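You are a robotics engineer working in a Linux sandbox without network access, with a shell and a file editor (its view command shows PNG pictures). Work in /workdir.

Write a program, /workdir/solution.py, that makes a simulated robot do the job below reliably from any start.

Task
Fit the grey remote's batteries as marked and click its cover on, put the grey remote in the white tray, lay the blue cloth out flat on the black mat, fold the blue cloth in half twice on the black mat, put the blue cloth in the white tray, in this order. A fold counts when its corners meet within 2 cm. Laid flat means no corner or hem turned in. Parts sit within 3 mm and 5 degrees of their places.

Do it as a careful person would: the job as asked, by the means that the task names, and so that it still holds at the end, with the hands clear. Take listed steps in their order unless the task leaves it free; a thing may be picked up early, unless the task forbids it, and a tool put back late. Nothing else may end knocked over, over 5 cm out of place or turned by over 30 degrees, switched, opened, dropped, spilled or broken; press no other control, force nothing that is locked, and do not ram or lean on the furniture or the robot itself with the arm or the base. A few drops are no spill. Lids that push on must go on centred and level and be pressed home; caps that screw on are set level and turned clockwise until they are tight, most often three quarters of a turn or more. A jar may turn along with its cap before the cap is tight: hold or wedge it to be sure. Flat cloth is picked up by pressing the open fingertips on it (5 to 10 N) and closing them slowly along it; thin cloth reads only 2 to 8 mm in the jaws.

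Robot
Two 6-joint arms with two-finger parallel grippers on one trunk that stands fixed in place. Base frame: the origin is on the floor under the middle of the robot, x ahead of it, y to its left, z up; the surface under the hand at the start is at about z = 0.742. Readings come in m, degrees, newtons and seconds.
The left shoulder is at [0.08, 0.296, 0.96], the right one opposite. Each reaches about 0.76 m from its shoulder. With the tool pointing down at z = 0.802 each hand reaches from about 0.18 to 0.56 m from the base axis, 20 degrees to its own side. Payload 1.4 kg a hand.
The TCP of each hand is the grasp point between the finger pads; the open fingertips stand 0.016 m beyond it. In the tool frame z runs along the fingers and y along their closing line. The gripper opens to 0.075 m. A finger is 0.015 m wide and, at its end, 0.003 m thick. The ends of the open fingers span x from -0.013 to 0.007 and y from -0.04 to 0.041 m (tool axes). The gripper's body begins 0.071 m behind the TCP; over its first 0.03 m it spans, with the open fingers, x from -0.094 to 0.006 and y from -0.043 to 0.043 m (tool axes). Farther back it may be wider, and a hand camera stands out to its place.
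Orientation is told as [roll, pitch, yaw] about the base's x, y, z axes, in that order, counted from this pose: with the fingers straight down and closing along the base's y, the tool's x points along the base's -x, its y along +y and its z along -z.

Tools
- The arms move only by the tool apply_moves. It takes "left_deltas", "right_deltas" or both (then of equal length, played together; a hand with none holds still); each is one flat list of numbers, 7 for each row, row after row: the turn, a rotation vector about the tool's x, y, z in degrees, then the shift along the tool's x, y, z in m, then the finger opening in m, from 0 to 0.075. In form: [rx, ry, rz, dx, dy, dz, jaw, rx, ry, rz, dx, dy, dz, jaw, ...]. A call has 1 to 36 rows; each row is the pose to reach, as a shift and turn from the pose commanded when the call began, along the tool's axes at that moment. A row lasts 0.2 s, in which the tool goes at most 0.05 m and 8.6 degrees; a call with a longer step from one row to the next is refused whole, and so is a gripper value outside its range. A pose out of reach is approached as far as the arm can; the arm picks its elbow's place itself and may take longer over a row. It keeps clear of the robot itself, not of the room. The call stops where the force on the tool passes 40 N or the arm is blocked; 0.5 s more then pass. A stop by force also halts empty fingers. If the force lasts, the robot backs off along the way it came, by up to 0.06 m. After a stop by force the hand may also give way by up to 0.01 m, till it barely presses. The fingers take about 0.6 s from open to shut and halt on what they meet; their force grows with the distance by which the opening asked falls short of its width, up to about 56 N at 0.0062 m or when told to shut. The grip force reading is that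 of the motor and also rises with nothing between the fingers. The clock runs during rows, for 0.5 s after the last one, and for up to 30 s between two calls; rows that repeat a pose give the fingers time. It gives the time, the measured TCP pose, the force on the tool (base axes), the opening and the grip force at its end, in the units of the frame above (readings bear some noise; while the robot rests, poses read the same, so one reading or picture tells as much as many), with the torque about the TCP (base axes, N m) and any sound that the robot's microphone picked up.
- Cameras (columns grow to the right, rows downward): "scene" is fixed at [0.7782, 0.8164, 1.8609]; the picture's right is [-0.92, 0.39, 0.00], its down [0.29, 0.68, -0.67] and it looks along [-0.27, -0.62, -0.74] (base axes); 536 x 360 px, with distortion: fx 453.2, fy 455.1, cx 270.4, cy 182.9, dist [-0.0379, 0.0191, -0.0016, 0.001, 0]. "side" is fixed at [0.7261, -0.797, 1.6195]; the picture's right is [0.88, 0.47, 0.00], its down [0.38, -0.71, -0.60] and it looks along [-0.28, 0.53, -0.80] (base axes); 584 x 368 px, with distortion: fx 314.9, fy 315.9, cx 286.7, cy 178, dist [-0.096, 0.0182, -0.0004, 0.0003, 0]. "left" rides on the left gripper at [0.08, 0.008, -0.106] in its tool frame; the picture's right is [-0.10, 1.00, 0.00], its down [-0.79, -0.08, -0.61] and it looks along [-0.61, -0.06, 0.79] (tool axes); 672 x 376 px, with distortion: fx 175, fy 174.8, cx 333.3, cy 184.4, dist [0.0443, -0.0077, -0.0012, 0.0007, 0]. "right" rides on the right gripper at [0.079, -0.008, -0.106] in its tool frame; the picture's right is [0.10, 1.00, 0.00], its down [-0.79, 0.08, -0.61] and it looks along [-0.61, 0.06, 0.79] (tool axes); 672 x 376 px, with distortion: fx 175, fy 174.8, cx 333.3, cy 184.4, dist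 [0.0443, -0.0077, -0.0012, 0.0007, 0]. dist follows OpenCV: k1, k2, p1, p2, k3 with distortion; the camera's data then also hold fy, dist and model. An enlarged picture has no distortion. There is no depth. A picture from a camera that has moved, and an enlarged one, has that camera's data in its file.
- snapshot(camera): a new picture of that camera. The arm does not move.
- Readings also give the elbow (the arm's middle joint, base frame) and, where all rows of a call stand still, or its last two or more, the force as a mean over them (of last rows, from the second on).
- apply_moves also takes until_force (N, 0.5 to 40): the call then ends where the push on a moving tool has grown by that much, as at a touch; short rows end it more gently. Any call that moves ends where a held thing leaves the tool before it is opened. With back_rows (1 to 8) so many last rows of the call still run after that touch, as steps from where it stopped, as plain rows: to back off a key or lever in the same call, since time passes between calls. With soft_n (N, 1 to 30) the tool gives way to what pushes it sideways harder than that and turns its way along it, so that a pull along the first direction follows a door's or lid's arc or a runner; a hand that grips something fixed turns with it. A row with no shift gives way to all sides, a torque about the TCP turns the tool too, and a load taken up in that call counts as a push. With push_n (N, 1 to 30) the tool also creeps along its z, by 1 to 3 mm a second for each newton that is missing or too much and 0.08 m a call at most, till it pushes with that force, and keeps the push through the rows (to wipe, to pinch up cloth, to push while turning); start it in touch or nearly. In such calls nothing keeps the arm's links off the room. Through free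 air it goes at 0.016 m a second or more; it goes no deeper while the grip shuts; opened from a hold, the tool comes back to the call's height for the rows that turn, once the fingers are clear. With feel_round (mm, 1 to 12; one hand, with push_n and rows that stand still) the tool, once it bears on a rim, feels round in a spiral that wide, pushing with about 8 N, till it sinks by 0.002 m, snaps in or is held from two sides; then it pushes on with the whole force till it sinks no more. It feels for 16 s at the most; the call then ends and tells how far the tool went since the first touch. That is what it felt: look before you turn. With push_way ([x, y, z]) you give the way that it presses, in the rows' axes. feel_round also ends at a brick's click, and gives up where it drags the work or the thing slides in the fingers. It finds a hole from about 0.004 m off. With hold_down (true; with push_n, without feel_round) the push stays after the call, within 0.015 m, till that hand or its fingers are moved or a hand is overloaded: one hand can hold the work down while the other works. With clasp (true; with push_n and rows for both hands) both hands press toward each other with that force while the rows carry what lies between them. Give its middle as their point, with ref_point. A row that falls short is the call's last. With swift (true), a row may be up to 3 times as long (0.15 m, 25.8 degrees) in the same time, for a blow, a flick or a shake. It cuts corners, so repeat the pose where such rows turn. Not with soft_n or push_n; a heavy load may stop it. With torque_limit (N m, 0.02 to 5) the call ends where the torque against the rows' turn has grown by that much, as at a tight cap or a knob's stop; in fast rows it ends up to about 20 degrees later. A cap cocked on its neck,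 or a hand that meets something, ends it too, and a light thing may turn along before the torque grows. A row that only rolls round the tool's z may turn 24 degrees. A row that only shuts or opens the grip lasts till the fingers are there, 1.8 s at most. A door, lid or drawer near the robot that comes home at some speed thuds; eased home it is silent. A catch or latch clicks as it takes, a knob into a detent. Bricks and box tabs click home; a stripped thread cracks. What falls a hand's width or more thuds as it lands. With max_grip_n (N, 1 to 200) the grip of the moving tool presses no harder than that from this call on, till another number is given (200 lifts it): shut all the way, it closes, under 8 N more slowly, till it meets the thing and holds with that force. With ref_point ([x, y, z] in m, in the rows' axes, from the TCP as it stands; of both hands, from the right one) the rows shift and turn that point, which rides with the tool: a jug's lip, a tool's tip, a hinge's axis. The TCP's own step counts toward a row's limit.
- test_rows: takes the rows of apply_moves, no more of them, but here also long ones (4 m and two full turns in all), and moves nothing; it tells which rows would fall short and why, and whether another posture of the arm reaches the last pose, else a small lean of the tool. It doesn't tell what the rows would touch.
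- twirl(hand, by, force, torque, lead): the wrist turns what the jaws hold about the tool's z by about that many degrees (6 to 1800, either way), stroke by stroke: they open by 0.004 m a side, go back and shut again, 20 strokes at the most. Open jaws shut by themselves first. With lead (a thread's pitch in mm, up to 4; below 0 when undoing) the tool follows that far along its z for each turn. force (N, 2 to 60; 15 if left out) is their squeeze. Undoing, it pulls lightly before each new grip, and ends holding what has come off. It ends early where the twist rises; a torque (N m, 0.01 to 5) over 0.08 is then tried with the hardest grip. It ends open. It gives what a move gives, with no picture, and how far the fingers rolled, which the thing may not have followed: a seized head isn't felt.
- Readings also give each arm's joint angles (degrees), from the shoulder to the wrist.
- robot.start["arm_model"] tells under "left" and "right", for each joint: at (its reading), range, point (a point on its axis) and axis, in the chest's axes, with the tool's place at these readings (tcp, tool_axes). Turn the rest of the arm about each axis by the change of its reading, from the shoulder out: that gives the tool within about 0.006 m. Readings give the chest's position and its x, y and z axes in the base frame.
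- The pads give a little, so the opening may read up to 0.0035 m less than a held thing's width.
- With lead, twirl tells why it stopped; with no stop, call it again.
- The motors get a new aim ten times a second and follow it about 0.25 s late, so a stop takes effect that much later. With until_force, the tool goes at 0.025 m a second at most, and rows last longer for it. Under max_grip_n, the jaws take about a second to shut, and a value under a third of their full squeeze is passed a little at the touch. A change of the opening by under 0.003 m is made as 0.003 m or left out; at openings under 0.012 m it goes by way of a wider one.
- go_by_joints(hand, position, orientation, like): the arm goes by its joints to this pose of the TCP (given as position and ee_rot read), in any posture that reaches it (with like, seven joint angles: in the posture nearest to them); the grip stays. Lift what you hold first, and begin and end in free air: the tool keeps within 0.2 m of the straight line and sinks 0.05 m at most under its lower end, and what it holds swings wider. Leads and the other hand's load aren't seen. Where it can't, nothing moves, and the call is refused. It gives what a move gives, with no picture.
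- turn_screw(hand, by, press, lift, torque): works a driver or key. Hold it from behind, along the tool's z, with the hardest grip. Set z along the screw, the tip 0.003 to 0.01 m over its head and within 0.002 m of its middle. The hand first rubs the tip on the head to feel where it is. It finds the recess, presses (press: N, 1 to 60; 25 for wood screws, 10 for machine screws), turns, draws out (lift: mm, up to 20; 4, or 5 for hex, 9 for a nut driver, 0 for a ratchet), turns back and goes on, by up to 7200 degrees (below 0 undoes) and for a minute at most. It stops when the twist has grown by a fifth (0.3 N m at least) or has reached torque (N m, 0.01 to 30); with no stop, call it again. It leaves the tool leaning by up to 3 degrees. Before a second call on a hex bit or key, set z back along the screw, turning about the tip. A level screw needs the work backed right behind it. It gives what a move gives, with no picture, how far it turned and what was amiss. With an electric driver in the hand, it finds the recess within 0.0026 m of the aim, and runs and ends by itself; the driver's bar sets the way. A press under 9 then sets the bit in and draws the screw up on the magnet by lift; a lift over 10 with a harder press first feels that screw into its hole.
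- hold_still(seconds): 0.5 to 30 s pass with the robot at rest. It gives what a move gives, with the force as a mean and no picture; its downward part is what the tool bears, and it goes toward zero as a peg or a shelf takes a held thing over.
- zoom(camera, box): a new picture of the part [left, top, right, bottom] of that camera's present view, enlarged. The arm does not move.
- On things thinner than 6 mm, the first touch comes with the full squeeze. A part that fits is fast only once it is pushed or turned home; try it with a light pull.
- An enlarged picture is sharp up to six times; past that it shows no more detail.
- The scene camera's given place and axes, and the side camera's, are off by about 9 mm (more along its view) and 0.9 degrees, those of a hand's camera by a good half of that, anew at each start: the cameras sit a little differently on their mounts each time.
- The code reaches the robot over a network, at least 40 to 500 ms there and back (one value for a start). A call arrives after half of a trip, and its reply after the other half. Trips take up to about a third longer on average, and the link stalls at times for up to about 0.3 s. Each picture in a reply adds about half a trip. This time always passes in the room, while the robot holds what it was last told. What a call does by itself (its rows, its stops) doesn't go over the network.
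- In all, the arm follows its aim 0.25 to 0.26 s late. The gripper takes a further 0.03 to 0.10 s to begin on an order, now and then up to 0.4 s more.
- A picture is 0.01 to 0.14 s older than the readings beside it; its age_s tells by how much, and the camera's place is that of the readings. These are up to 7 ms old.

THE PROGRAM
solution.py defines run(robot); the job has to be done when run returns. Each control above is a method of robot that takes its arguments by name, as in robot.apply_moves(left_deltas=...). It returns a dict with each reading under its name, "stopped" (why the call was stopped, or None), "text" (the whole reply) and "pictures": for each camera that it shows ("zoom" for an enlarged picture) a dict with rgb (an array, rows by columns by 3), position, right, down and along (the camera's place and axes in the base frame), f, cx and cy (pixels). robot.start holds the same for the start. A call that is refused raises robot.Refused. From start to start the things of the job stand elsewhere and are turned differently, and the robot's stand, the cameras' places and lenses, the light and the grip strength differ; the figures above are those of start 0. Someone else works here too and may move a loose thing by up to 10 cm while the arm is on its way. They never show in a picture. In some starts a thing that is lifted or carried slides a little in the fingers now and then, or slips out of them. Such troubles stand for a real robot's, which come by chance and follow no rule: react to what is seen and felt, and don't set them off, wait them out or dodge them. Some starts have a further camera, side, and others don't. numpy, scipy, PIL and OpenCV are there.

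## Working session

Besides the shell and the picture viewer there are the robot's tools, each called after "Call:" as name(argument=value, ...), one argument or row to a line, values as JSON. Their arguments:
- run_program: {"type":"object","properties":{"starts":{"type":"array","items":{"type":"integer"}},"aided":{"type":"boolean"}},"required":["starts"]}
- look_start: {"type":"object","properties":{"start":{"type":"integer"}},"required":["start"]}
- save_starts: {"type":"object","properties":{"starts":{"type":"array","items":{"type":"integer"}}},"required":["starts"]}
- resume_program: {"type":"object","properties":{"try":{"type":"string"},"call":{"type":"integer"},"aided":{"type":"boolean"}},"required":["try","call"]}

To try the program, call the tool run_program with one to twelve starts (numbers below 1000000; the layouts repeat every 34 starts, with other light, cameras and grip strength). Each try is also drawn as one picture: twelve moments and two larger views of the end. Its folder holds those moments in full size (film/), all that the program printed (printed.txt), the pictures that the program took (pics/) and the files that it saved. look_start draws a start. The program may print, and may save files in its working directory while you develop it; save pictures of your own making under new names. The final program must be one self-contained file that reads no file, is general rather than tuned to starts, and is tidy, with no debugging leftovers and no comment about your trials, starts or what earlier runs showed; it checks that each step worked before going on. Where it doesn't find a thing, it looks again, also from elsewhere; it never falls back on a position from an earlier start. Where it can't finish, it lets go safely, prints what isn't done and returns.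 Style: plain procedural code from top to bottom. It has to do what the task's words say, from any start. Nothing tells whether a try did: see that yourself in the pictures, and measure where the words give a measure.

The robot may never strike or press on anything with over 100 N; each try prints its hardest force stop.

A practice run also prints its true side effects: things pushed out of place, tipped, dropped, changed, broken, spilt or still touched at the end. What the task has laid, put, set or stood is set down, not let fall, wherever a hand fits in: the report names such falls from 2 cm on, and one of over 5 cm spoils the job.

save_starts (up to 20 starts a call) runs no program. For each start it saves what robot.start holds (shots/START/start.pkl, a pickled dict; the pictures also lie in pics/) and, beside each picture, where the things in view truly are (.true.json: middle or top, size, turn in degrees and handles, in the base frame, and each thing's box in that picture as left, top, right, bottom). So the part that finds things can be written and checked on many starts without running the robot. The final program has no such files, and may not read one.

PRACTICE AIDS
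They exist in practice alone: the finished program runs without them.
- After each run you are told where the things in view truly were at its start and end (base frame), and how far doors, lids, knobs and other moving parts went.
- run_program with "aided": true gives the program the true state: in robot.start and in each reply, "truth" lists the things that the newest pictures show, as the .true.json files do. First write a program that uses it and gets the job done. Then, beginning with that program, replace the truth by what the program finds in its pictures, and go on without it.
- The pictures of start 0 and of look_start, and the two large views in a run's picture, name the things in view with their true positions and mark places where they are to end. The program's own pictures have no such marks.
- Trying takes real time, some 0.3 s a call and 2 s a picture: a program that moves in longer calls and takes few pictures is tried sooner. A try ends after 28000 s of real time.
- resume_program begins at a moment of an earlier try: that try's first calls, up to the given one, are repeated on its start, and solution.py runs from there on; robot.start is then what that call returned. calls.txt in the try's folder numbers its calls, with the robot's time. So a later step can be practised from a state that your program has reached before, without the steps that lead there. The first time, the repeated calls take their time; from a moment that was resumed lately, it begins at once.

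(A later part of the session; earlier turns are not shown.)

```bash
cd /workdir; cat src/75_spread.py src/80_cloth.py src/90_run.py
```

```text
# ---------------------------------------------------------------- spreading the cloth

def work_middle():
    """Where the cloth is laid: on the mat, a little toward where both arms reach best."""
    return at_height(place(S.mat) + np.clip([0.48, -0.06, 0] - place(S.mat), [-0.035, -0.03, 0], [0.045, 0.03, 0]), MAT_Z)


def near_edge():
    return work_middle() - CLOTH / 2 * X


def trail(hand, length):
    """Hang the cloth up from one hand, and lay this length of it across the mat, toward that hand's side."""
    side, height = SIDE[hand], max(length + 0.08, 0.34)
    start = np.array([min(work_middle()[0], 0.48), np.clip(S.mat[1, 3] + 0.015 - side * length / 2, -0.27, 0.25), 0])
    end = start + side * length * Y
    start_leading(0.06)
    lead(station(np.clip(S.station[:3], [0.42, -1, 0], [0.6, 1, 2]), height - 0.08, S.station[3]),
         station(start, height, -90 * side), step=0.035, pause=2); scene(start + 0.95 * Z, 0.3)
    lead(station(start, length + 0.05, -90 * side), station(end - side * 0.06 * Y, 0.08, -90 * side),
         station(end, 0.014, -90 * side, 0, 30), step=0.022)
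    let_go()


def fetch_heap():
    """Grab the cloth in its midst wherever it lies, and bring it onto the mat."""
    cloth = find_heap()
    for _ in range(3):
        hand = "left" if cloth.middle[1] > -0.02 else "right"
        park(OTHER[hand])
        points = cloth.core[np.argsort(np.linalg.norm(cloth.core - SHOULDER[hand], axis=1))]
        poses = (pinch_pose(hand, point, heading(point - SHOULDER[hand])) for point in points[len(points) // 3::-25])
        pose = first((pose for pose in poses if pose is not None), "the cloth is out of reach")
        rise(hand, 0.88)
        travel(hand, above(hand, pose, tips_of(pose), 0.13), 0.05, pause=1)
        before, cloth = cloth, footprint([look(name) for name in (*S.fixed, hand)])
        if cloth is None:
            break
        if np.linalg.norm(cloth.middle - before.middle) < 0.025:
            if nip(hand, pose, 0.05) is None:
                break
            S.holds.append(hand)
            return trail(hand, 0.17)
    raise Failed("the cloth could not be grabbed")


def doubt(corner):
    """How unlike one of the cloth's own corners, lying free, a corner of its outline is."""
    tray = np.abs(carry(inv(S.place["tray"]), corner.tip)[:2]) - THINGS["tray"].half
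    return max(corner.angle - 100, 0) / 25 + max(corner.blunt - 0.005, 0) / 0.008 + S.dice.normal(0, 0.15) + 99 * (tray.max() < 0.025)


def scoops(hand, cloth, corner, yaws):
    """The scoops at a corner that the hand can do, with their poses and how far each is from the first yaw and from upright."""
    for yaw in yaws:
        scoop = scoop_at(corner, yaw)
        pose = scoop_pose(hand, cloth.points, scoop)
        if pose is not None:
            yield scoop, pose, abs(yaw - yaws[0]) / 90 + (1 + pose[2, 2]) * 2


def draw_out(cloth):
    """Hang the cloth up by its sharpest corner and lay it down again, so that its folds fall open."""
    options = [(doubt(corner) - 8 * np.linalg.norm(corner.tip - cloth.middle) + strain / 2, hand, scoop)
               for corner in cloth.corners for hand in HANDS
               for scoop, _, strain in scoops(hand, cloth, corner, heading(corner.tip - SHOULDER[hand]) + np.array([0, 30, -30, 60, -60, 90, -90]))
               if way(scoop.yaw - 90 * SIDE[hand]) @ corner.inward > 0.5]
    if not options:
        return fetch_heap()
    _, hand, scoop = min(options, key=lambda option: option[0]); DBG('draw out', hand, [c.tip is scoop.tip for c in cloth.corners].index(True), round(scoop.yaw), round(_, 2))
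    park(OTHER[hand])
    take(hand, cloth, scoop)
    trail(hand, 0.34)


def make_room(hand, pose, scoop, other_pose, other_scoop):
    """Where a hand that has pinched can wait, so that the other one gets at its corner, and the trouble of it; or None."""
    away = unit(at_height(tips_of(pose) - tips_of(other_pose), 0))
    short = max(0.24 - np.linalg.norm(tips_of(pose) - tips_of(other_pose)), 0)
    others = other_pose, above(OTHER[hand], other_pose, other_scoop.tip)
    for lean, drawn in ((0, 0), (30, 0), (30, short)):
        wait = leaning(hand, tips_of(pose) + drawn * away + (0.012 + lean / 2500) * Z, scoop.yaw, -lean * away)
        if reachable(hand, wait) and all(arms_apart({hand: wait, OTHER[hand]: other}) > 0.045 for other in others):
            return lean / 150 + 4 * drawn + 9 * max(0.28 - tips_of(wait)[0], 0), hand, wait
    return None


def best_pair(cloth, stale):
    """A plan for taking the two corners that most likely end a hem, and its cost."""
    doubts = [doubt(corner) + 1.2 * any(np.linalg.norm((corner.tip - point)[:2]) < 0.06 for point in stale) for corner in cloth.corners]
    pairs = []
    for (left, a), (right, b) in permutations(zip(cloth.corners, doubts), 2):
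        length, facing = np.linalg.norm(left.tip - right.tip), wrap(heading(left.tip - right.tip) - 90)
        beyond = ((cloth.points - left.tip) @ way(facing) > 0).mean()
        if 0.12 < length < 0.36 and abs(facing) < 110:
            pairs.append((a + b + min(max(0.29 - length, 0) / 0.07, 1) + max(length - 0.32, 0) / 0.02 + 3 * min(beyond, 1 - beyond)
                          + abs(facing) / 200 + 0.3 * (beyond < 0.5), left, right, facing))
    best = SimpleNamespace(cost=4, scoops=None)
    for cost, left, right, facing in sorted(pairs, key=lambda pair: pair[0]):
        carried = station(np.maximum((left.tip + right.tip) / 2, [0.33, -1, 0]), 0.09, facing, max(np.linalg.norm(left.tip - right.tip) - 0.04, 0.2))
        if cost > best.cost or not arms_apart(hold_poses(carried, HANDS)) > 0.035:
            continue
        ways = [list(scoops(hand, cloth, corner, facing - SIDE[hand] * np.array([90, 70, 110, 45, 20, 0, -25])))
                for hand, corner in zip(HANDS, (left, right))]
        for (a, pose_a, strain_a), (b, pose_b, strain_b) in sorted(product(*ways), key=lambda both: both[0][2] + both[1][2]):
            total = cost + (strain_a + strain_b) / 2
            if total > best.cost:
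                break
            for trouble, hand, wait in filter(None, (make_room("left", pose_a, a, pose_b, b), make_room("right", pose_b, b, pose_a, a))):
                if total + trouble < best.cost:
                    best = SimpleNamespace(cost=total + trouble, scoops={"left": a, "right": b}, first=hand, wait=wait)
    return best if best.scoops else None


def hang_up(point):
    """Lift the cloth that both hands hold clear of the mat, and return the span at which it is taut."""
    start_leading(0.09, 0.33)
    lead(station(point, LENGTH + 0.05, 0, S.station[4]))
    return stretch()


def lay_out(cloth, pair):
    """Hang the cloth up from both hands and lay it down, on that side of them on which it lay. Returns where they let go."""
    left, right = (pair.scoops[hand].tip for hand in HANDS)
    toward = 1 if np.cross(right - left, cloth.middle - left)[2] > 0 else -1
    park(OTHER[pair.first])
    take(pair.first, cloth, pair.scoops[pair.first])
    check_holds(follow({pair.first: swing(pair.first, pair.wait, step=0.015)}))
    take(OTHER[pair.first], cloth, pair.scoops[OTHER[pair.first]], 0.045)
    span = hang_up(work_middle()); scene(work_middle() + 0.2 * Z, 0.3); DBG('   toward', toward)
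    end = work_middle() - toward * (CLOTH / 2 - 0.018) * X
    lead(station(end + toward * 0.3 * X, LENGTH + 0.05, 0, span), pause=1)
    lead(*(station(end + toward * along * X, height, 0, span, roll * (toward > 0)) for along, height, roll in
           ((0.3, LENGTH + 0.005, 0), (0.05, 0.06, 20), (0, 0.008, 40))), step=0.018, pause=1)
    points = [fingertips(hand) for hand in HANDS]
    let_go(toward)
    return points


def spread_further(cloth):
    """One move toward a flat cloth. Where two hands have gained nothing for a while, it is drawn out anew by one."""
    memo = S.spreading
    memo.stalls, memo.area = (0, cloth.area) if cloth and cloth.area > memo.area + 0.04 else (memo.stalls + 1, memo.area)
    pair = cloth and memo.stalls < (4 if memo.area > 0.8 else 2) and best_pair(cloth, memo.stale)
    if pair:
        DBG('pair', round(pair.cost, 2), pair.first, [([c.tip is s.tip for c in cloth.corners].index(True), round(s.yaw)) for s in pair.scoops.values()], 'stalls', memo.stalls)
        memo.stale = lay_out(cloth, pair)
        return
    forget_spreading()
    if cloth:
        draw_out(cloth)
    else:
        fetch_heap()


def forget_spreading():
    S.spreading = SimpleNamespace(stale=[], area=0, stalls=0)


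# ---------------------------------------------------------------- folding and stowing the cloth

def near_corners(cloth):
    """The cloth's near left and near right corner, and the way across the edge between them, into the cloth."""
    left, right = four_corners(cloth)[1][:2]
    inward = np.cross(Z, unit(right - left))
    return [SimpleNamespace(tip=tip, inward=unit(inward + unit(other - tip))) for tip, other in ((left, right), (right, left))], inward


def fold_once(cloth):
    """Hang the cloth up by its near hem, lay its lower half down away from the robot and bring the hem back over it."""
    corners, inward = near_corners(cloth)
    hems = [take(hand, cloth, scoop_at(corner, heading(inward) - 90 * SIDE[hand])) for hand, corner in zip(HANDS, corners)]; tc('taken')
    near = work_middle()
    near[0] = max(S.mat[0, 3] - 0.17, 0.33)
    span = hang_up(near - 0.04 * X); tc('hung')
    for _ in range(3):
        lead(*(station(near + along * X, height, 0, span) for along, height in
               ((-0.04, LENGTH + 0.04), (-0.04, LENGTH + 0.013), (0.235, 0.108), (0.26, 0.088))), step=0.018)
        lead(station(near + 0.16 * X, 0.122, 0, span), station(near + 0.075 * X, 0.06, 0, span), step=0.015, pause=1); tc('draped')
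        tips = []
        for hand in HANDS:
            guess = near + 0.01 * X + SIDE[hand] * CLOTH / 2 * Y
            tips.append(tip_of(blue_near(hand, guess, 0.065), guess, way(-SIDE[hand] * 45))); mark(LAST[0], [guess, tips[-1]])
        DBG('  bottom', np.round(np.array(tips)[:, :2] * 1000).tolist(), np.round(hems, 3))
        if np.linalg.norm(tips[0] - tips[1]) > CLOTH - 0.02 and abs(tips[0][0] - tips[1][0]) < 0.025:
            break
        lead(station(near + 0.1 * X, LENGTH + 0.04, 0, span))
    else:
        raise Failed("the cloth's lower corners do not come to lie flat")
    left, right = (tip + (hem - 0.002) * X for tip, hem in zip(tips, hems))
    middle, facing = (left + right) / 2, heading(left - right) - 90
    lead(station(middle, 0.03, facing, span, 40), station(middle, 0.008, facing, span, 40), step=0.012, pause=1); tc('placed')
    let_go()


def fold_again(cloth):
    """Scoop up both layers by the near left corner, and turn the left half over like a page."""
    (left, right), inward = near_corners(cloth)
    across = np.cross(inward, Z)
    park("left")
    hem = take("right", cloth, scoop_at(left, heading(inward), P.d2, P.o2, 2), 0.015); tc('taken')
    start, facing = fingertips("right"), heading(-across)
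    end = start + ((right.tip - start) @ across - hem + 0.008) * across
    DBG('  hem', round(hem, 3))
    S.station = station(start, 0.012, facing)
    arc = [station(start + (end - start) * (1 - np.cos(np.radians(angle))) / 2, 0.014 + P.h * np.sin(np.radians(angle)), facing, 0,
                   np.interp(angle, (0, 80, 130, 180), (0, 80, 80, 52))) for angle in np.linspace(13, 180, 14)]
    lead(*arc[:7], step=0.02); scene(cloth.middle + 0.05 * Z)
    lead(*arc[7:], step=0.02, pause=1); tc('placed'); peek('right')
    let_go()


def stow_cloth(cloth):
    """Hang the folded cloth up by its open side, all layers in one pinch, and lay it into the tray beside the remote."""
    tray = find_tray()
    (_, corner), inward = near_corners(cloth)
    hem = take("right", cloth, scoop_at(corner, heading(inward), P.d3, P.o3, 4), 0.015); tc('taken')
    aside = CLOTH / 4 - (fingertips("right") - corner.tip) @ inward
    S.station = station(fingertips("right"), 0.012, heading(inward) + 90)
    lead(station(cloth.middle - aside * inward, 0.19, S.station[3]))
    for _ in range(3):
        tray = S.place["tray"]
        facing = 90 + wrap(yaw_of(tray), 180)
        middle = carry(tray, [-0.03, 0, 0]) + aside * way(facing + 90)
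        lead(station(middle, 0.19, facing), pause=1); tc('carried'); scene(S.station[:3] - 0.1 * Z)
        if not tray_has_moved():
            break
    length = CLOTH / 2 - hem
    end = middle - (CLOTH / 4 - hem) * way(facing)
    lead(station(end + length * way(facing), length + 0.04, facing), station(end + length * way(facing), length + 0.012, facing),
         station(end + 0.03 * way(facing), 0.07, facing, 0, 25), station(end, 0.016, facing, 0, 25), step=0.012, pause=1); tc('placed'); scene(middle)
    let_go(); tc('off')
    pat("right", end + 0.005 * way(facing), facing - 90)
    pat("right", end + (CLOTH / 4 - aside - 0.014) * way(facing + 90) - (hem - 0.016) * way(facing), facing - 90); tc('patted')
    rise("right", 0.9)
    park("right"); scene(middle, 0.14)


# ---------------------------------------------------------------- the job

def do_cloth():
    """Spread, fold and stow the cloth. Its outline tells after each move how far the job has really come."""
    S.holds, S.dice = [], np.random.default_rng(0)
    forget_spreading()
    folds, repeats = -1, 0
    for _ in range(P.n):
        try:
            cloth, before = survey(), folds; tc('  now')
            folds = next((times for times in (folds + 1, folds) if 0 <= times <= 2 and is_folded(cloth, times)), -1)
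            repeats = repeats + 1 if folds == before >= 0 else 0
            PEEK[0] = folds >= 0; folds != before and save_state('fold%d_%d' % (folds, S.robot.calls))
            if folds < 0 or repeats > 2:
                folds = -1
                spread_further(cloth)
            else:
                forget_spreading()
                (fold_once, fold_again, stow_cloth)[folds](cloth)
                if folds == 2:
                    return
        except Failed as trouble:
            print(f"{trouble}; trying again"); DBG('MISHAP', trouble)
            give_up_holds()
    raise Failed("too many mishaps")


def run(robot):
    begin(robot)
    S.place, S.filled, S.load = {}, [], None
    get_bearings(); save_state('cal')
    S.table = table_cells(look_over())
    attempt(read_slots)
    for slot in (1, -1):
        attempt(fit_part, "battery", slot)
    attempt(fit_part, "cover", 0)
    attempt(stow_remote); PEEK[0] = False; save_state('stowed')
    do_cloth(); save_state('end')
```

```bash
cd /workdir; cat dev/x1.py dev/x.py dev/dbg.py dev/full.py dev/b.sh dev/ll.sh dev/mm.sh
```

```text
def fingers(hand):
    return carry(now(hand), box_corners((0,), (-gap(hand) / 2 - .0015, gap(hand) / 2 + .0015), (TIP,)))
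def nip(hand, pose, opening, inward=np.zeros(3), layers=1):
    def closed_to(jaw, up=0.0):
        roll = np.degrees(np.arctan(P.t * (layers - 1) / max(jaw + 0.003, 0.016)))
        return reaching(hand, shift(inward * (opening - jaw) / 2 + up * Z) @ swung(pose, roll * inward))
    log=[]
    def rec():
        u=inward if inward.any() else pose[:3,1];f=fingers(hand);f=f[np.argsort(f@u)];log.append('%.0f/%.0f dz%.1f'%(*((f-tips_of(pose))@u*1000),(f[1,2]-f[0,2])*1000))
    glide(hand, closed_to(opening, 0.06), opening)
    go(hand, closed_to(opening, 0.012), step=0.012, pause=1)
    settle(hand, closed_to(opening, 0.012), 0.002, 2, 0.004)
    if np.linalg.norm((tips_of(now(hand)) - tips_of(pose))[:2]) > 0.012:
        raise Failed(f"the {hand} hand cannot get at the cloth")
    go(hand, closed_to(opening, -0.003), step=0.005, pause=1)
    press(hand, 8); rec(); layers>1 and peek(hand)
    push = bearing(hand, S.link[hand], (P.b if layers > 1 else P.b1) * inward - 8 * Z) - joints_for(hand, closed_to(opening))
    for jaws in np.array_split([*np.arange(opening - 0.005, 0.008, -0.005), 0],2):
        play({hand: [joints_for(hand, closed_to(jaw)) + push for jaw in jaws]}, {hand: jaws}, max_grip_n=200); rec(); layers>1 and peek(hand)
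    grip(hand, 0, max_grip_n=45)
    met = tips_of(now(hand))
    press(hand, 0)
    go(hand, closed_to(0, 0.012), step=0.006)
    resync(hand); peek(hand); DBG('  nip', hand, opening, 'gap', gap(hand), *log)
    return met if gap(hand) > 0.0008 else None

def slanted(hand, point, height, lean=40):
    out = heading(point - SHOULDER[hand])
    return leaning(hand, at_height(point, MAT_Z + height), out, lean * way(out))

def fold_again(cloth):
    """Scoop up both layers by the near left corner, and turn the left half over like a page."""
    (left, right), inward = near_corners(cloth)
    across = np.cross(inward, Z)
    park("left")
    hem = take("right", cloth, scoop_at(left, heading(inward), P.d2, P.o2, 2), 0.015); tc('taken')
    start, facing = fingertips("right"), heading(-across)
    end = start + ((right.tip - start) @ across - hem + P.k2) * across
    DBG('  hem', round(hem, 3),np.round(end*1000))
    S.station = station(start, 0.012, facing)
    arc = [station(start + (end - start) * (1 - np.cos(np.radians(angle))) / 2, 0.014 + P.h * np.sin(np.radians(angle)), facing, 0,
                   np.interp(angle, (0, 80, 130, 180), (0, 80, 80, 52))) for angle in np.linspace(13, 180, 14)]
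    lead(*arc, step=0.02, pause=1); tc('placed'); c=right.tip+.07*(inward-across); scene(c,.12)
    at = lambda a, b: right.tip + a * inward - b * across
    travel("left", slanted("left", at(0.06, 0.16), 0.1), 0.04)
    path=[slanted("left", at(0.06, 0.16), 0.04), slanted("left", at(0.075, 0.12), P.z), slanted("left", at(0.145, 0.01), P.z), slanted("left", at(0.145, 0.01), 0.05)]
    DBG('apart',[round(arms_apart({'left':p,'right':aim('right')}),3) for p in path],[round(room('left',p)) for p in path])
    go("left", *path, step=0.015); tc('swept'); scene(c,.12)
    go("left", slanted("left", at(0.035, 0.095), 0.06, 45), jaw=0)
    go("left", slanted("left", at(0.035, 0.095), 0.002, 45), step=0.008, pause=1); DBG('apart',arms_apart({h:aim(h) for h in HANDS}))
    press("left", 6); tc('anchored'); scene(c,.12)
    let_go(); tc('off'); scene(c,.12)
    stroke = lambda b, z: hold_poses(station(at(0.014, b), z, facing, 0, 35), ["right"])["right"]
    go("right", stroke(0.045, 0.05), jaw=0)
    go("right", stroke(0.045, P.z2), step=0.008, pause=1); peek('right')
    go("right", stroke(-0.015, P.z2), step=0.006); peek('right')
    go("right", stroke(-0.02, 0.06)); tc('stroked'); scene(c,.12)
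    press("left", 0)
    rise("left", 0.82)

def stow_beak(cloth):
    tray = find_tray()
    (_, corner), inward = near_corners(cloth)
    park('left')
    yaw = heading(corner.inward)
    pose = pinch_pose("right", corner.tip + P.d3 * corner.inward, yaw)
    travel("right", above("right", pose, corner.tip), P.o3, pause=1)
    met = nip("right", pose, P.o3, layers=4); S.holds=["right"]; tc('taken')
    tips = fingertips("right")
    P_=lambda p,h,yaw,lean=0: leaning("right", at_height(p, MAT_Z + h), yaw, lean*way(yaw))
    go("right", P_(tips + .03*way(yaw), .1, yaw), P_(cloth.middle, .24, yaw), step=.02); tc('lifted'); scene(at_height(cloth.middle,.87))
    tray = S.place["tray"]
    yaw = 45 + wrap(yaw_of(tray), 180)
    middle = carry(tray, [-0.03, 0, 0])
    end = middle - (0.11 - P.d3) * way(yaw)
    length = 0.22 - P.d3
    follow({"right": swing("right", P_(end + length * way(yaw), .24, yaw))}, pause=2); scene(at_height(middle,.85))
    go("right", P_(end + length * way(yaw), length + .01, yaw), P_(end + .04 * way(yaw), .075, yaw, 15), P_(end, .014, yaw, 0), step=.012, pause=1); tc('placed')
    grip("right", 0.03, pause=2); rise("right", .85); tc('off'); park("right"); scene(middle, .14)
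P=SimpleNamespace(d2=.035,o2=.04,d3=.03,o3=.072,h=.1,t=.0008,b=3.5,b1=3,n=13,k2=0,z=.018,z2=.004)
@guard
def run(robot):
    bench(robot);cloth=survey()
    tc("half")
    fold_again(cloth);cloth=survey();tc('quarter');scene(cloth.middle,.12)
    stow_beak(cloth)
# ---- development helpers
import pickle, time, os, sys, traceback
np.set_printoptions(precision=4,suppress=True,linewidth=170)
T0=time.time()
def DBG(*a):
    with open('log.txt','a') as f: print('[%5.0f|%4.0f]'%(S.reading['t'],time.time()-T0),*a,file=f)
def save_state(name):
    pickle.dump({k:v for k,v in S.__dict__.items() if k not in('robot',)},open(name+'.pkl','wb'))
    DBG('STATE',name,'call',S.robot.calls)
class Spy:
    def __init__(s,robot,calls=0): s.r=robot;s.calls=calls;s.start=robot.start;s.Refused=robot.Refused;s.last=robot.start;s.truth={}; s.keep(robot.start)
    def keep(s,r):
        for n in {t['name'] for t in r.get('truth',[])}: s.truth[n]=[t for t in r['truth'] if t['name']==n]
    def __getattr__(s,n):
        def f(**k):
            s.calls+=1;r=getattr(s.r,n)(**k);s.last=r;s.keep(r)
            if n not in('snapshot','zoom','test_rows'):
                ex=[l for l in r['text'].split('\n') if not l.startswith(('t:','left_','right_','chest','left joints','right joints','stops so far'))]
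                tag=' '.join(ex)
                for a,b in(('would meet the other arm','MEET'),('held thing left','left tool'),('was blocked','blocked')):
                    if a in tag and 'leant' not in tag: tag=b
                if ex and tag!=s.__dict__.get('tag'): DBG('   >>',s.calls,tag)
                s.tag=tag
            return r
        return f
def load_state(robot,path,calls):
    S.__dict__.update(pickle.load(open(path,'rb')));S.robot=Spy(robot,calls)
def truth(name): return S.robot.truth.get(name)
def show(h,tag=''):
    a,n=aim(h),now(h);r=S.reading
    DBG(tag,h,'p',place(n),'err',np.round((place(n)-place(a))*1000,1),np.round(twist_of(n@inv(a)),1),'F',r[h+'_contact_force'],'gap',gap(h),r[h+'_finger_force'],'q',np.round(S.motor[h]))
def keep(view,name):
    pickle.dump(view,open(name+'.view','wb'));cv2.imwrite(name+'.png',view.rgb[...,::-1]);return view
def guard(f):
    def run(robot):
        try: f(robot)
        except Exception: DBG(traceback.format_exc())
    return run
def W(p):
    m=truth('black mat')[0]['top']; return carry(S.mat@turn(2,wrap(-yaw_of(S.mat),90)+yaw_of(S.mat))@shift(-np.array(m)),p)
def tcorners(): return W(np.array(truth('blue cloth')[0]['own_corners']))
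def tcloth(tag=''):
    c=truth('blue cloth')[0];DBG(tag,'cloth',np.round(tcorners(),3).tolist(),'open',c['lies_open'],'top',c['top_z'])
def shot(name,cam,centre,half=0.22):
    v=look_closely(cam,np.array(centre)+box_corners(*[(-half*.7,half*.7)]*3));return keep(v,name)
def overlay(view,things,name=None):
    im=view.rgb[...,::-1].copy()
    for pose,pieces in things:
        for piece in pieces:
            for p in silhouette(view,pose,piece,4)[1]:
                if np.isfinite(p).all(): cv2.circle(im,tuple(np.round(p).astype(int).tolist()),0,(0,255,255),-1)
    if name: cv2.imwrite(name+'.png',im)
    return im
NK=[0]
def keep_fit(view,things):
    NK[0]+=1;overlay(view,[(p,THINGS[n].pieces) for p,n in things],'f%02d'%NK[0])
    pickle.dump((SimpleNamespace(**{k:v for k,v in view.__dict__.items() if k!='shades'}),things),open('f%02d.view'%NK[0],'wb'))
def tparts():
    look('scene');r=truth('grey remote')[0];R=shift(r['centre'])@turn(2,r['yaw']+180)@shift(0,0,-.011)
    DBG('TRUE',[(n[:3],np.round(carry(inv(R),t['centre'])*1000).tolist(),round(wrap(t['yaw']-r['yaw']+180)),t['tilt']) for n in('red battery','battery cover') for t in truth(n) or []])
def save_state(name):
    pickle.dump({k:v for k,v in S.__dict__.items() if k not in('robot','views')},open(name+'.pkl','wb'))
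    DBG('STATE',name,'call',S.robot.calls)
def rec(tag,goal):
    h=S.load.hand;DBG('  ',tag,np.round(place(inv(S.place['remote']@shift(place(goal)))@now(h)@S.load.held)*1000,1),S.reading[h+'_contact_force'])
def tparts():
    if not S.robot.truth: return
    look('scene');r=truth('grey remote')[0];R=shift(r['centre'])@turn(2,r['yaw']+180)@shift(0,0,-.011)
    DBG('TRUE',[(n[:3],np.round(carry(inv(R),t['centre'])*1000).tolist(),round(wrap(t['yaw']-r['yaw']+180)),t['tilt']) for n in('red battery','battery cover') for t in truth(n) or []])
NP=[0]
def pic(im,kind):
    NP[0]+=1;cv2.imwrite('%s%03d.png'%(kind,NP[0]),im);return NP[0]
def mark(view,points):
    im=view.rgb[...,::-1].copy()
    for p,c in zip(points,((0,255,255),(0,0,255),(0,255,0),(255,0,255))):
        if p is not None and np.isfinite(project(view,np.array([p]))).all(): cv2.circle(im,tuple(np.round(project(view,np.array([p]))[0]).astype(int).tolist()),4,c,-1)
    pic(im,'m')
PEEK=[True]
def peek(hand):
    if PEEK[0]: mark(look_closely(hand,carry(now(hand),box_corners((-0.035,0.035),(-0.04,0.04),(TIP,)))),carry(now(hand),box_corners((0,),(-gap(hand)/2,gap(hand)/2),(TIP,))))
def draw_survey(cloth,views):
    m=place(S.mat) if cloth is None or np.abs(cloth.middle-place(S.mat))[:2].max()<.2 else cloth.middle
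    c=.0014;st=np.arange(.27,-.27,-c);g=np.stack(np.broadcast_arrays(m[0]+st[:,None],m[1]+st[None],MAT_Z+.002),-1)
    tops=[np.stack([sample(v.rgb[...,k].astype(np.float32),project(v,g)) for k in(2,1,0)],-1) for v in views]
    im=np.nan_to_num(tops[[v.name for v in views].index('scene')]).astype(np.uint8)
    px=lambda p:(int(round((m[1]+.27-p[1])/c)),int(round((m[0]+.27-p[0])/c)))
    t=truth('blue cloth')
    if t:
        for p in tcorners(): cv2.circle(im,px(p),5,(0,0,255),1)
    if cloth:
        for p in cloth.rim[::2]: cv2.circle(im,px(p),0,(255,255,255),-1)
        for k,v in enumerate(cloth.corners): cv2.circle(im,px(v.tip),2,(0,255,255),-1);cv2.putText(im,str(k),px(v.tip-.02*v.inward+[-.005,.005,0]),0,.45,(0,255,255),1)
        cv2.putText(im,'%.2f'%cloth.area+(' (%.2f)'%t[0]['lies_open'] if t else ''),(5,im.shape[0]-8),0,.6,(255,255,255),1)
    n=pic(im,'s');pickle.dump((cloth,tcorners() if t else None,t,S.mat,[SimpleNamespace(**{k:v for k,v in w.__dict__.items() if k!='shades'}) for w in views]),open('s%03d.sv'%n,'wb'))
    if cloth: DBG('SURVEY',n,'area %.2f'%cloth.area,[(k,round(v.angle),round(v.blunt*1000)) for k,v in enumerate(cloth.corners)])
def tc(tag):
    if not S.robot.truth: return
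    look('scene');p=tcorners();c=truth('blue cloth')[0]
    DBG(tag,np.round(p*1000-[0,0,742]).astype(int).tolist(),'open',c['lies_open'],'top',round(c['top_z']*1000-742),'d',sorted(round(np.linalg.norm(p[i]-p[j])*1000) for i in range(4) for j in range(i)))
def old_state(robot,path,calls):
    load_state(robot,path,calls);S.tint={n:np.ones(3,np.float32) for n in S.lens};S.heard=[];S.holds=[]
    for n in S.lens: learn_tint(look(n))
    S.table=within(S.mat,.3,.5)
LAST=[]
def scene(c,h=.16):
    if PEEK[0]: pic(shot('x','scene',c,h).rgb[...,::-1],'m')
def start_number(): return int(os.getcwd().split('start')[-1])
def bench(robot,run='086'):
    S.__dict__.update(pickle.load(open('/workdir/runs/%s_start%d/stowed.pkl'%(run,start_number()),'rb')));S.robot=Spy(robot,0)
    S.link={};note(robot.start);S.unsure=set(HANDS);S.holds=[];S.dice=np.random.default_rng(0)
    S.jaw={h:min(gap(h),OPEN) for h in HANDS};S.goal={h:S.link[h].copy() for h in HANDS};S.command={h:S.motor[h].copy() for h in HANDS}
    forget_spreading()
P=SimpleNamespace(d2=.055,o2=.04,d3=.055,o3=.05,h=.1,t=.0015,b=5.5,b1=3,n=13)
_run=run
@guard
def run(robot): _run(Spy(robot))
#!/bin/bash
cd /workdir; cat "$@" > solution.py; python3 -m py_compile solution.py
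#!/bin/bash
# ll.sh n [regex]: logs of the last n run folders
cd /workdir; date +%H:%M; for R in $(ls -dt runs/*|head -$1|tac); do echo "== $R"; grep -E "${2:-.}" $R/log.txt | grep -v -E '^ *(File|try: f)|~~|\^\^' | sed -E 's/^\[ *([0-9]+)\|[ 0-9]+\]/\1/; s/np.float(32|64)//g; s/ +/ /g; s/\.0\b//g; s/, /,/g' | cut -c1-${W:-170} | tail -${T:-60}; done
#!/bin/bash
# mm.sh n glob cols scale: montage of the last n run folders
cd /workdir; F=""; for R in $(ls -dt runs/*|head -$1|tac); do F="$F $(ls $R/$2.png 2>/dev/null| grep -v film.png | awk -F/ '{print substr($3,2) "\t" $0}' | sort | cut -f2)"; done; python3 dev/m.py a ${3:-4} ${4:-0.5} $F
```

```bash
cd /workdir; cat src/30_camera.py
```

```text
# ---------------------------------------------------------------- cameras

def lens_of(picture):
    matrix = np.array([[picture["f"], 0, picture["cx"]], [0, picture.get("fy") or picture["f"], picture["cy"]], [0, 0, 1]])
    distortion = np.zeros(5) if picture.get("dist") is None else np.array(picture["dist"], float)
    return SimpleNamespace(matrix=matrix, distortion=distortion, size=np.array(picture["rgb"].shape[1::-1]))


def given_pose(picture):
    u, _, v = np.linalg.svd(np.column_stack([picture["right"], picture["down"], picture["along"]]))
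    pose = shift(picture["position"])
    pose[:3, :3] = u @ v
    return pose


def mount(hand, errors=None):
    """The camera's true pose in the tool frame."""
    errors = S.errors[hand] if errors is None else errors
    return shift(errors[12:15] / 1000) @ twist(errors[15:18]) @ S.mount[hand]


def camera(name):
    """A view without a picture: where a camera now stands, and its lens."""
    pose = now(name) @ mount(name) if name in HANDS else S.fixed[name]
    return SimpleNamespace(name=name, pose=pose, lens=S.lens[name])


def view_of(name, picture):
    if name in HANDS:
        note_joints(name, given_pose(picture) @ inv(S.mount[name]))
    view = camera(name)
    view.rgb, view.lens = picture["rgb"], lens_of(picture)
    view.arms = {hand: (S.link[hand].copy(), gap(hand)) for hand in HANDS}
    return view


def look(name):
    return view_of(name, listen(S.robot.snapshot(camera=name))["pictures"][name])


def look_closely(name, points):
    """An enlarged picture that holds the given points, as far as the camera sees them."""
    view = camera(name)
    pixels = project(view, points)
    pixels = np.clip(pixels[np.isfinite(pixels[:, 0])], 0, view.lens.size)
    if not len(pixels):
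        return look(name)
    low, high = pixels.min(0), pixels.max(0)
    half = view.lens.size / 2 * np.clip(((high - low + 2) / view.lens.size).max(), 1 / 6, 1)
    if half[0] > view.lens.size[0] / 2.4:
        return look(name)
    middle = np.clip((low + high) / 2, half, view.lens.size - half)
    box = [int(round(v)) for v in (*(middle - half), *(middle + half))]
    return view_of(name, listen(S.robot.zoom(camera=name, box=box))["pictures"]["zoom"])


def pixels_of(lens, local):
    """Pixels of points given in the camera's own axes; NaN far outside its field."""
    depth = np.where(local[..., 2] > 0.35 * np.linalg.norm(local, axis=-1), local[..., 2], np.nan)
    x, y = local[..., 0] / depth, local[..., 1] / depth
    k1, k2, p1, p2, k3 = lens.distortion
    r2 = x * x + y * y
    scale = 1 + r2 * (k1 + r2 * (k2 + r2 * k3))
    x, y = x * scale + 2 * p1 * x * y + p2 * (r2 + 2 * x * x), y * scale + p1 * (r2 + 2 * y * y) + 2 * p2 * x * y
    return np.stack([lens.matrix[0, 0] * x + lens.matrix[0, 2], lens.matrix[1, 1] * y + lens.matrix[1, 2]], -1)


def project(view, points):
    return pixels_of(view.lens, carry(inv(view.pose), points))


def rays(view, pixels):
    flat = cv2.undistortPoints(np.asarray(pixels, float).reshape(-1, 1, 2), view.lens.matrix, view.lens.distortion)[:, 0]
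    return unit(np.column_stack([flat, np.ones(len(flat))]) @ view.pose[:3, :3].T)


def on_plane(view, pixels, z):
    along = rays(view, pixels)
    return place(view.pose) + along * ((z - view.pose[2, 3]) / along[:, 2:])


def sample(image, pixels):
    """Image values at pixels; NaN outside the picture."""
    pixels = np.nan_to_num(pixels, nan=-9.0)
    return map_coordinates(image, [pixels[..., 1], pixels[..., 0]], order=1, cval=np.nan, output=np.float32)


def gripper_hulls(opening):
    """Convex pieces, in the tool frame, that enclose the fingers and the gripper's body."""
    fingers = [np.vstack([box_corners((-0.009, 0.008), (side * (opening / 2 - 0.001), side * (opening / 2 + 0.005)), [TIP + 0.001]),
                          box_corners((-0.075, 0.01), (side * (opening / 2 - 0.002), side * (opening / 2 + 0.04)), [-0.06])])
               for side in (-1, 1)]
    return fingers + [box_corners((-0.096, 0.008), (-0.05, 0.05), (-0.05, -0.2))]


def cover_up(mask, view, hull):
    """Mark the pixels that a convex body hides."""
    mixed = hull[:, None, None] + (hull[None, :, None] - hull[:, None, None]) * np.linspace(0, 0.5, 7)[:, None]
    pixels = project(view, mixed.reshape(-1, 3))
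    pixels = pixels[np.isfinite(pixels[:, 0])]
    if len(pixels) > 2:
        cv2.fillConvexPoly(mask, cv2.convexHull(np.round(pixels).astype(np.int32)), 1)


def hidden_by_robot(view):
    """Mask of the pixels that the grippers, the arms and their platform may hide."""
    mask = np.zeros(view.rgb.shape[:2], np.uint8)
    for hand, (q, opening) in view.arms.items():
        pose = true_pose(hand, q)
        hulls = [carry(pose, hull) for hull in gripper_hulls(opening)]
        if hand != view.name:
            ball = box_corners(*[(-0.035, 0.035)] * 3)
            joints = chain(hand, q)[1]
            hulls += [np.vstack([ball + a, ball + b]) for a, b in zip(joints[:4], joints[1:5])]
            hulls.append(carry(pose, box_corners((0, 0.1), (-0.02, 0.02), (-0.09, -0.14))))
        else:
            hulls += [carry(footing(hand, S.errors[hand]), box_corners((0.05, 0.167), (y, y + 0.11), PLATFORM[:, 2]))
                      for y in np.arange(-0.44, 0.4, 0.11)]
        for hull in hulls:
            cover_up(mask, view, hull)
    return mask > 0


def shades(view, blur=0.8):
    """Brightness and colour shares of a picture, NaN where the robot hides the room."""
    rgb = cv2.GaussianBlur(view.rgb.astype(np.float32), (0, 0), blur) / S.tint[view.name] + 2
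    rgb[hidden_by_robot(view)] = np.nan
    red, green, blue = np.moveaxis(rgb / rgb.sum(2, keepdims=True), 2, 0)
    greenness = green - (red + blue) / 2
    return SimpleNamespace(light=rgb.mean(2), green=greenness, blue=blue - red - 0.35 * greenness, red=red - green,
                           pale=rgb.min(2) / np.nanpercentile(rgb[::4, ::4, 1], 80))


def outline(size_x, size_y, count, margin=0.03):
    """Points along the edges of a centred rectangle, and the outward direction at each."""
    along = np.linspace(margin - 0.5, 0.5 - margin, count)
    points, outward = [], []
    for direction in (X, Y, -X, -Y):
        points.append((direction / 2 + np.outer(along, np.cross(Z, direction))) * [size_x, size_y, 0])
        outward.append(np.tile(direction, (count, 1)))
    return np.vstack(points), np.vstack(outward)


def find_edges(image, middle, normal, reach, or_falls=False):
    """Where the image rises most steeply along each normal, within `reach` pixels, and by how much."""
    offsets = np.arange(-reach - 2, reach + 2.1, 0.5)
    profile = sample(image, middle[:, None] + offsets[:, None] * normal[:, None])
    slope = np.nan_to_num(profile[:, 4:] - profile[:, :-4])
    slope = np.abs(slope) if or_falls else slope
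    best = slope.argmax(1)
    near = np.abs(np.arange(slope.shape[1]) - best[:, None]) < 5
    weight = np.clip(slope - 0.6 * slope.max(1, keepdims=True), 0, None) * near
    offset = (weight * offsets[2:-2]).sum(1) / (weight.sum(1) + 1e-9)
    usable = (best > 0) & (best < slope.shape[1] - 1) & np.isfinite(profile).all(1)
    return middle + offset[:, None] * normal, np.where(usable, slope.max(1), 0)


def edge_misses(view, pose, points, found, normal):
    return np.nan_to_num(((project(view, carry(pose, points)) - found) * normal).sum(1))


# ---------------------------------------------------------------- calibration on the mat

ERROR_MEAN = np.r_[0, 0, 0.2, -1, 0, 0, -4, 0, -0.5, 0, -0.85, 0, np.zeros(6)]
ERROR_SPREAD = np.r_[0.4, 0.4, 0.4, 2.2, 2.2, 2.2, 20, 20, 4, 0.3, 0.4, 1, 4, 4, 4, 0.3, 0.3, 0.3]
MAT_EDGE, MAT_OUT = outline(MAT_SIZE, MAT_SIZE, 60)
MAT_EDGE[:, 2] = TABLE_Z - MAT_Z  # the outline that shows is the mat's foot


def mat_contrast(view, green, pose, band=0.014):
    """How well a mat at `pose` shows as a colourless square within the green top."""
    outer = sample(green, project(view, carry(pose, MAT_EDGE + band * MAT_OUT)))
    inner = sample(green, project(view, carry(pose, MAT_EDGE - band * MAT_OUT)))
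    return np.nansum(np.clip(outer, 0, 0.07) - np.clip(inner, 0, 0.07))


def mat_edges(view, seen, pose, reach):
    image = seen.green if reach > 4 else np.log(seen.light)
    middle = project(view, carry(pose, MAT_EDGE))
    along = unit(project(view, carry(pose, MAT_EDGE + 0.001 * np.cross(Z, MAT_OUT))) - middle)
    normal = along[:, ::-1] * [-1, 1]
    found, strength = find_edges(image, middle, normal, reach)
    good = (strength > 0) & (sample(seen.green, found + 3 * normal) > 0.045) & (np.abs(sample(seen.green, found - 3 * normal)) < 0.035)
    return MAT_EDGE[good], found[good], normal[good]


def learn_tint(view):
    """The mat is grey, so its colour in a picture is the camera's colour cast."""
    pixels = project(view, carry(S.mat, MAT_EDGE * 0.9))
    colour = np.array([np.nanmedian(sample(view.rgb[..., k], pixels)) for k in range(3)], np.float32)
    S.tint[view.name] = colour / colour.mean()


def pose_from_mat(view, reaches=(10, 5, 2.5, 2.5)):
    """The camera pose at which the mat's edges fit the picture, and how firmly they fix it; None if they don't."""
    seen, step = shades(view), np.zeros(6)
    trial = SimpleNamespace(lens=view.lens, pose=view.pose)

    def misses(step):
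        trial.pose = view.pose @ nudge(step)
        return np.r_[edge_misses(trial, S.mat, *edges), step / [50, 50, 50, 10, 10, 10]]

    for reach in reaches:
        trial.pose = view.pose @ nudge(step)
        edges = mat_edges(trial, seen, S.mat, reach)
        if len(edges[0]) < 50:
            return None
        fit = least_squares(misses, step, loss="cauchy", f_scale=reach / 8)
        step = fit.x
    if np.median(np.abs(fit.fun)) > 0.3:
        return None
    spread = np.linalg.inv(fit.jac.T @ fit.jac) * 0.3 ** 2 + np.diag([0.3, 0.3, 0.3, 0.06, 0.06, 0.06]) ** 2
    return view.pose @ nudge(step), np.linalg.cholesky(np.linalg.inv(spread)).T


def find_mat(views):
    """Search the table for the mat in the fixed cameras' pictures, then correct their poses by it."""
    cell = 0.005
    xs, ys = np.arange(0, 1.0, cell), np.arange(-0.7, 0.7, cell)
    grid = np.stack([*np.meshgrid(xs, ys), np.full((len(ys), len(xs)), MAT_Z)], -1)
    green = sum(np.nan_to_num(np.clip(sample(shades(view).green, project(view, grid)), 0, 0.07) - 0.035) for view in views)
    best = (-np.inf, None)
    for yaw in range(-45, 45, 3):
        kernel = np.zeros((131, 131), np.float32)
        for size, value in ((MAT_SIZE + 0.05, 1), (MAT_SIZE, -1), (MAT_SIZE - 0.05, -0.15)):
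            corners = cv2.boxPoints(((65, 65), (size / cell, size / cell), yaw))
            cv2.fillConvexPoly(kernel, np.round(corners).astype(np.int32), value)
        _, score, _, (i, j) = cv2.minMaxLoc(cv2.filter2D(green, -1, kernel, borderType=cv2.BORDER_CONSTANT))
        if score > best[0]:
            best = (score, shift(xs[i], ys[j], MAT_Z) @ turn(2, yaw))
    S.mat = best[1]
    for reach in (10, 5):
        edges = [(view, mat_edges(view, shades(view), S.mat, reach)) for view in views]
        fit = least_squares(lambda v: np.concatenate([v / 99] + [edge_misses(view, S.mat @ nudge([*v[:2], 0, 0, 0, v[2]]), *found)
                                                               for view, found in edges]), np.zeros(3), loss="soft_l1", f_scale=3)
        S.mat = S.mat @ nudge([*fit.x[:2], 0, 0, 0, fit.x[2]])
    fits = {view.name: pose_from_mat(view) for view in views}
    for view in views:
        learn_tint(view)
    S.fixed.update({name: fit[0] for name, fit in fits.items() if fit})
    return any(fits.values())


def park(hand, jaw=None):
    travel(hand, tool([0.27, 0.42 * SIDE[hand], 1.0], 10 * SIDE[hand], 10), jaw)


def calibration_poses(hand):
    """Poses of very unlike attitudes, each placed so that the hand's camera sees much of the mat."""
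    side, edge = SIDE[hand], carry(S.mat, MAT_EDGE[::4])
    towards = heading(place(S.mat) - SHOULDER[hand])
    spots = box_corners(np.arange(0.3, 0.56, 0.06), side * np.arange(-0.12, 0.25, 0.06), (0.89, 0.94, 1.0))

    def edges_in_view(pose):
        trial = SimpleNamespace(lens=S.lens[hand], pose=pose @ mount(hand))
        pixels = project(trial, edge) / trial.lens.size
        inside = (np.abs(pixels - 0.5) < 0.47).all(1) & ((pixels[:, 1] < 0.42) | (np.abs(pixels[:, 0] - 0.5) > 0.24))
        return np.sqrt(inside.reshape(4, -1).sum(1)).sum()

    for twisted, lean, sideways in ((0, 10, 0), (-45, 20, 15), (-90, -15, -15), (-40, -25, 0),
                                    (0, -20, -25), (45, -15, 20), (90, 0, -10), (20, 25, 0)):
        attitude = turn(2, towards + side * twisted) @ turn(0, side * sideways) @ tool([0, 0, 0], 0, lean)
        poses = [pose for pose in (shift(spot) @ attitude for spot in spots) if room(hand, pose) > 6]
        if poses:
            yield max(poses, key=edges_in_view)


def calibrate(hand):
    """Fit the arm's joint offsets and its mount and camera errors to several views of the mat."""
    sightings = []

    def misses(errors):
        parts = [(errors - ERROR_MEAN) / ERROR_SPREAD]
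        for q, pose, weight in sightings:
            off = inv(pose) @ true_pose(hand, q, errors) @ mount(hand, errors)
            parts.append(weight @ np.r_[place(off) * 1000, twist_of(off)])
        return np.concatenate(parts)

    for pose in calibration_poses(hand):
        travel(hand, pose, pause=3)
        view = look(hand)
        if not sightings:
            green, q, start = shades(view, 2).green, S.link[hand], view.pose
            guesses = [true_pose(hand, q + np.r_[0, 0, 0, offset]) @ mount(hand) for offset in box_corners(*[range(-6, 7, 2)] * 3)]
            view.pose = max(guesses, key=lambda guess: mat_contrast(SimpleNamespace(lens=view.lens, pose=guess), green, S.mat))
        fit = pose_from_mat(view)
        if fit:
            view.pose = fit[0]
            learn_tint(view)
            sightings.append((S.link[hand].copy(), *fit))
            S.errors[hand] = least_squares(misses, S.errors[hand], loss="soft_l1", f_scale=2, x_scale=ERROR_SPREAD, max_nfev=12).x
    DBG('calib', hand, len(sightings), np.round(S.errors[hand], 2), np.round(np.abs(misses(S.errors[hand])[18:]).reshape(-1, 6).max(1), 1))
    if len(sightings) < 3:
        raise Failed(f"the {hand} camera could not be calibrated on the mat")


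def get_bearings():
    for hand in HANDS:
        resync(hand)
    follow({hand: swing(hand, tool([0.27, 0.42 * SIDE[hand], 1.0], 10 * SIDE[hand], 10)) for hand in HANDS}, pause=2)
    if not find_mat([look(name) for name in S.fixed]):
        raise Failed("the black mat was not found")
    for hand in ("right", "left"):
        calibrate(hand)
        park(hand)
```

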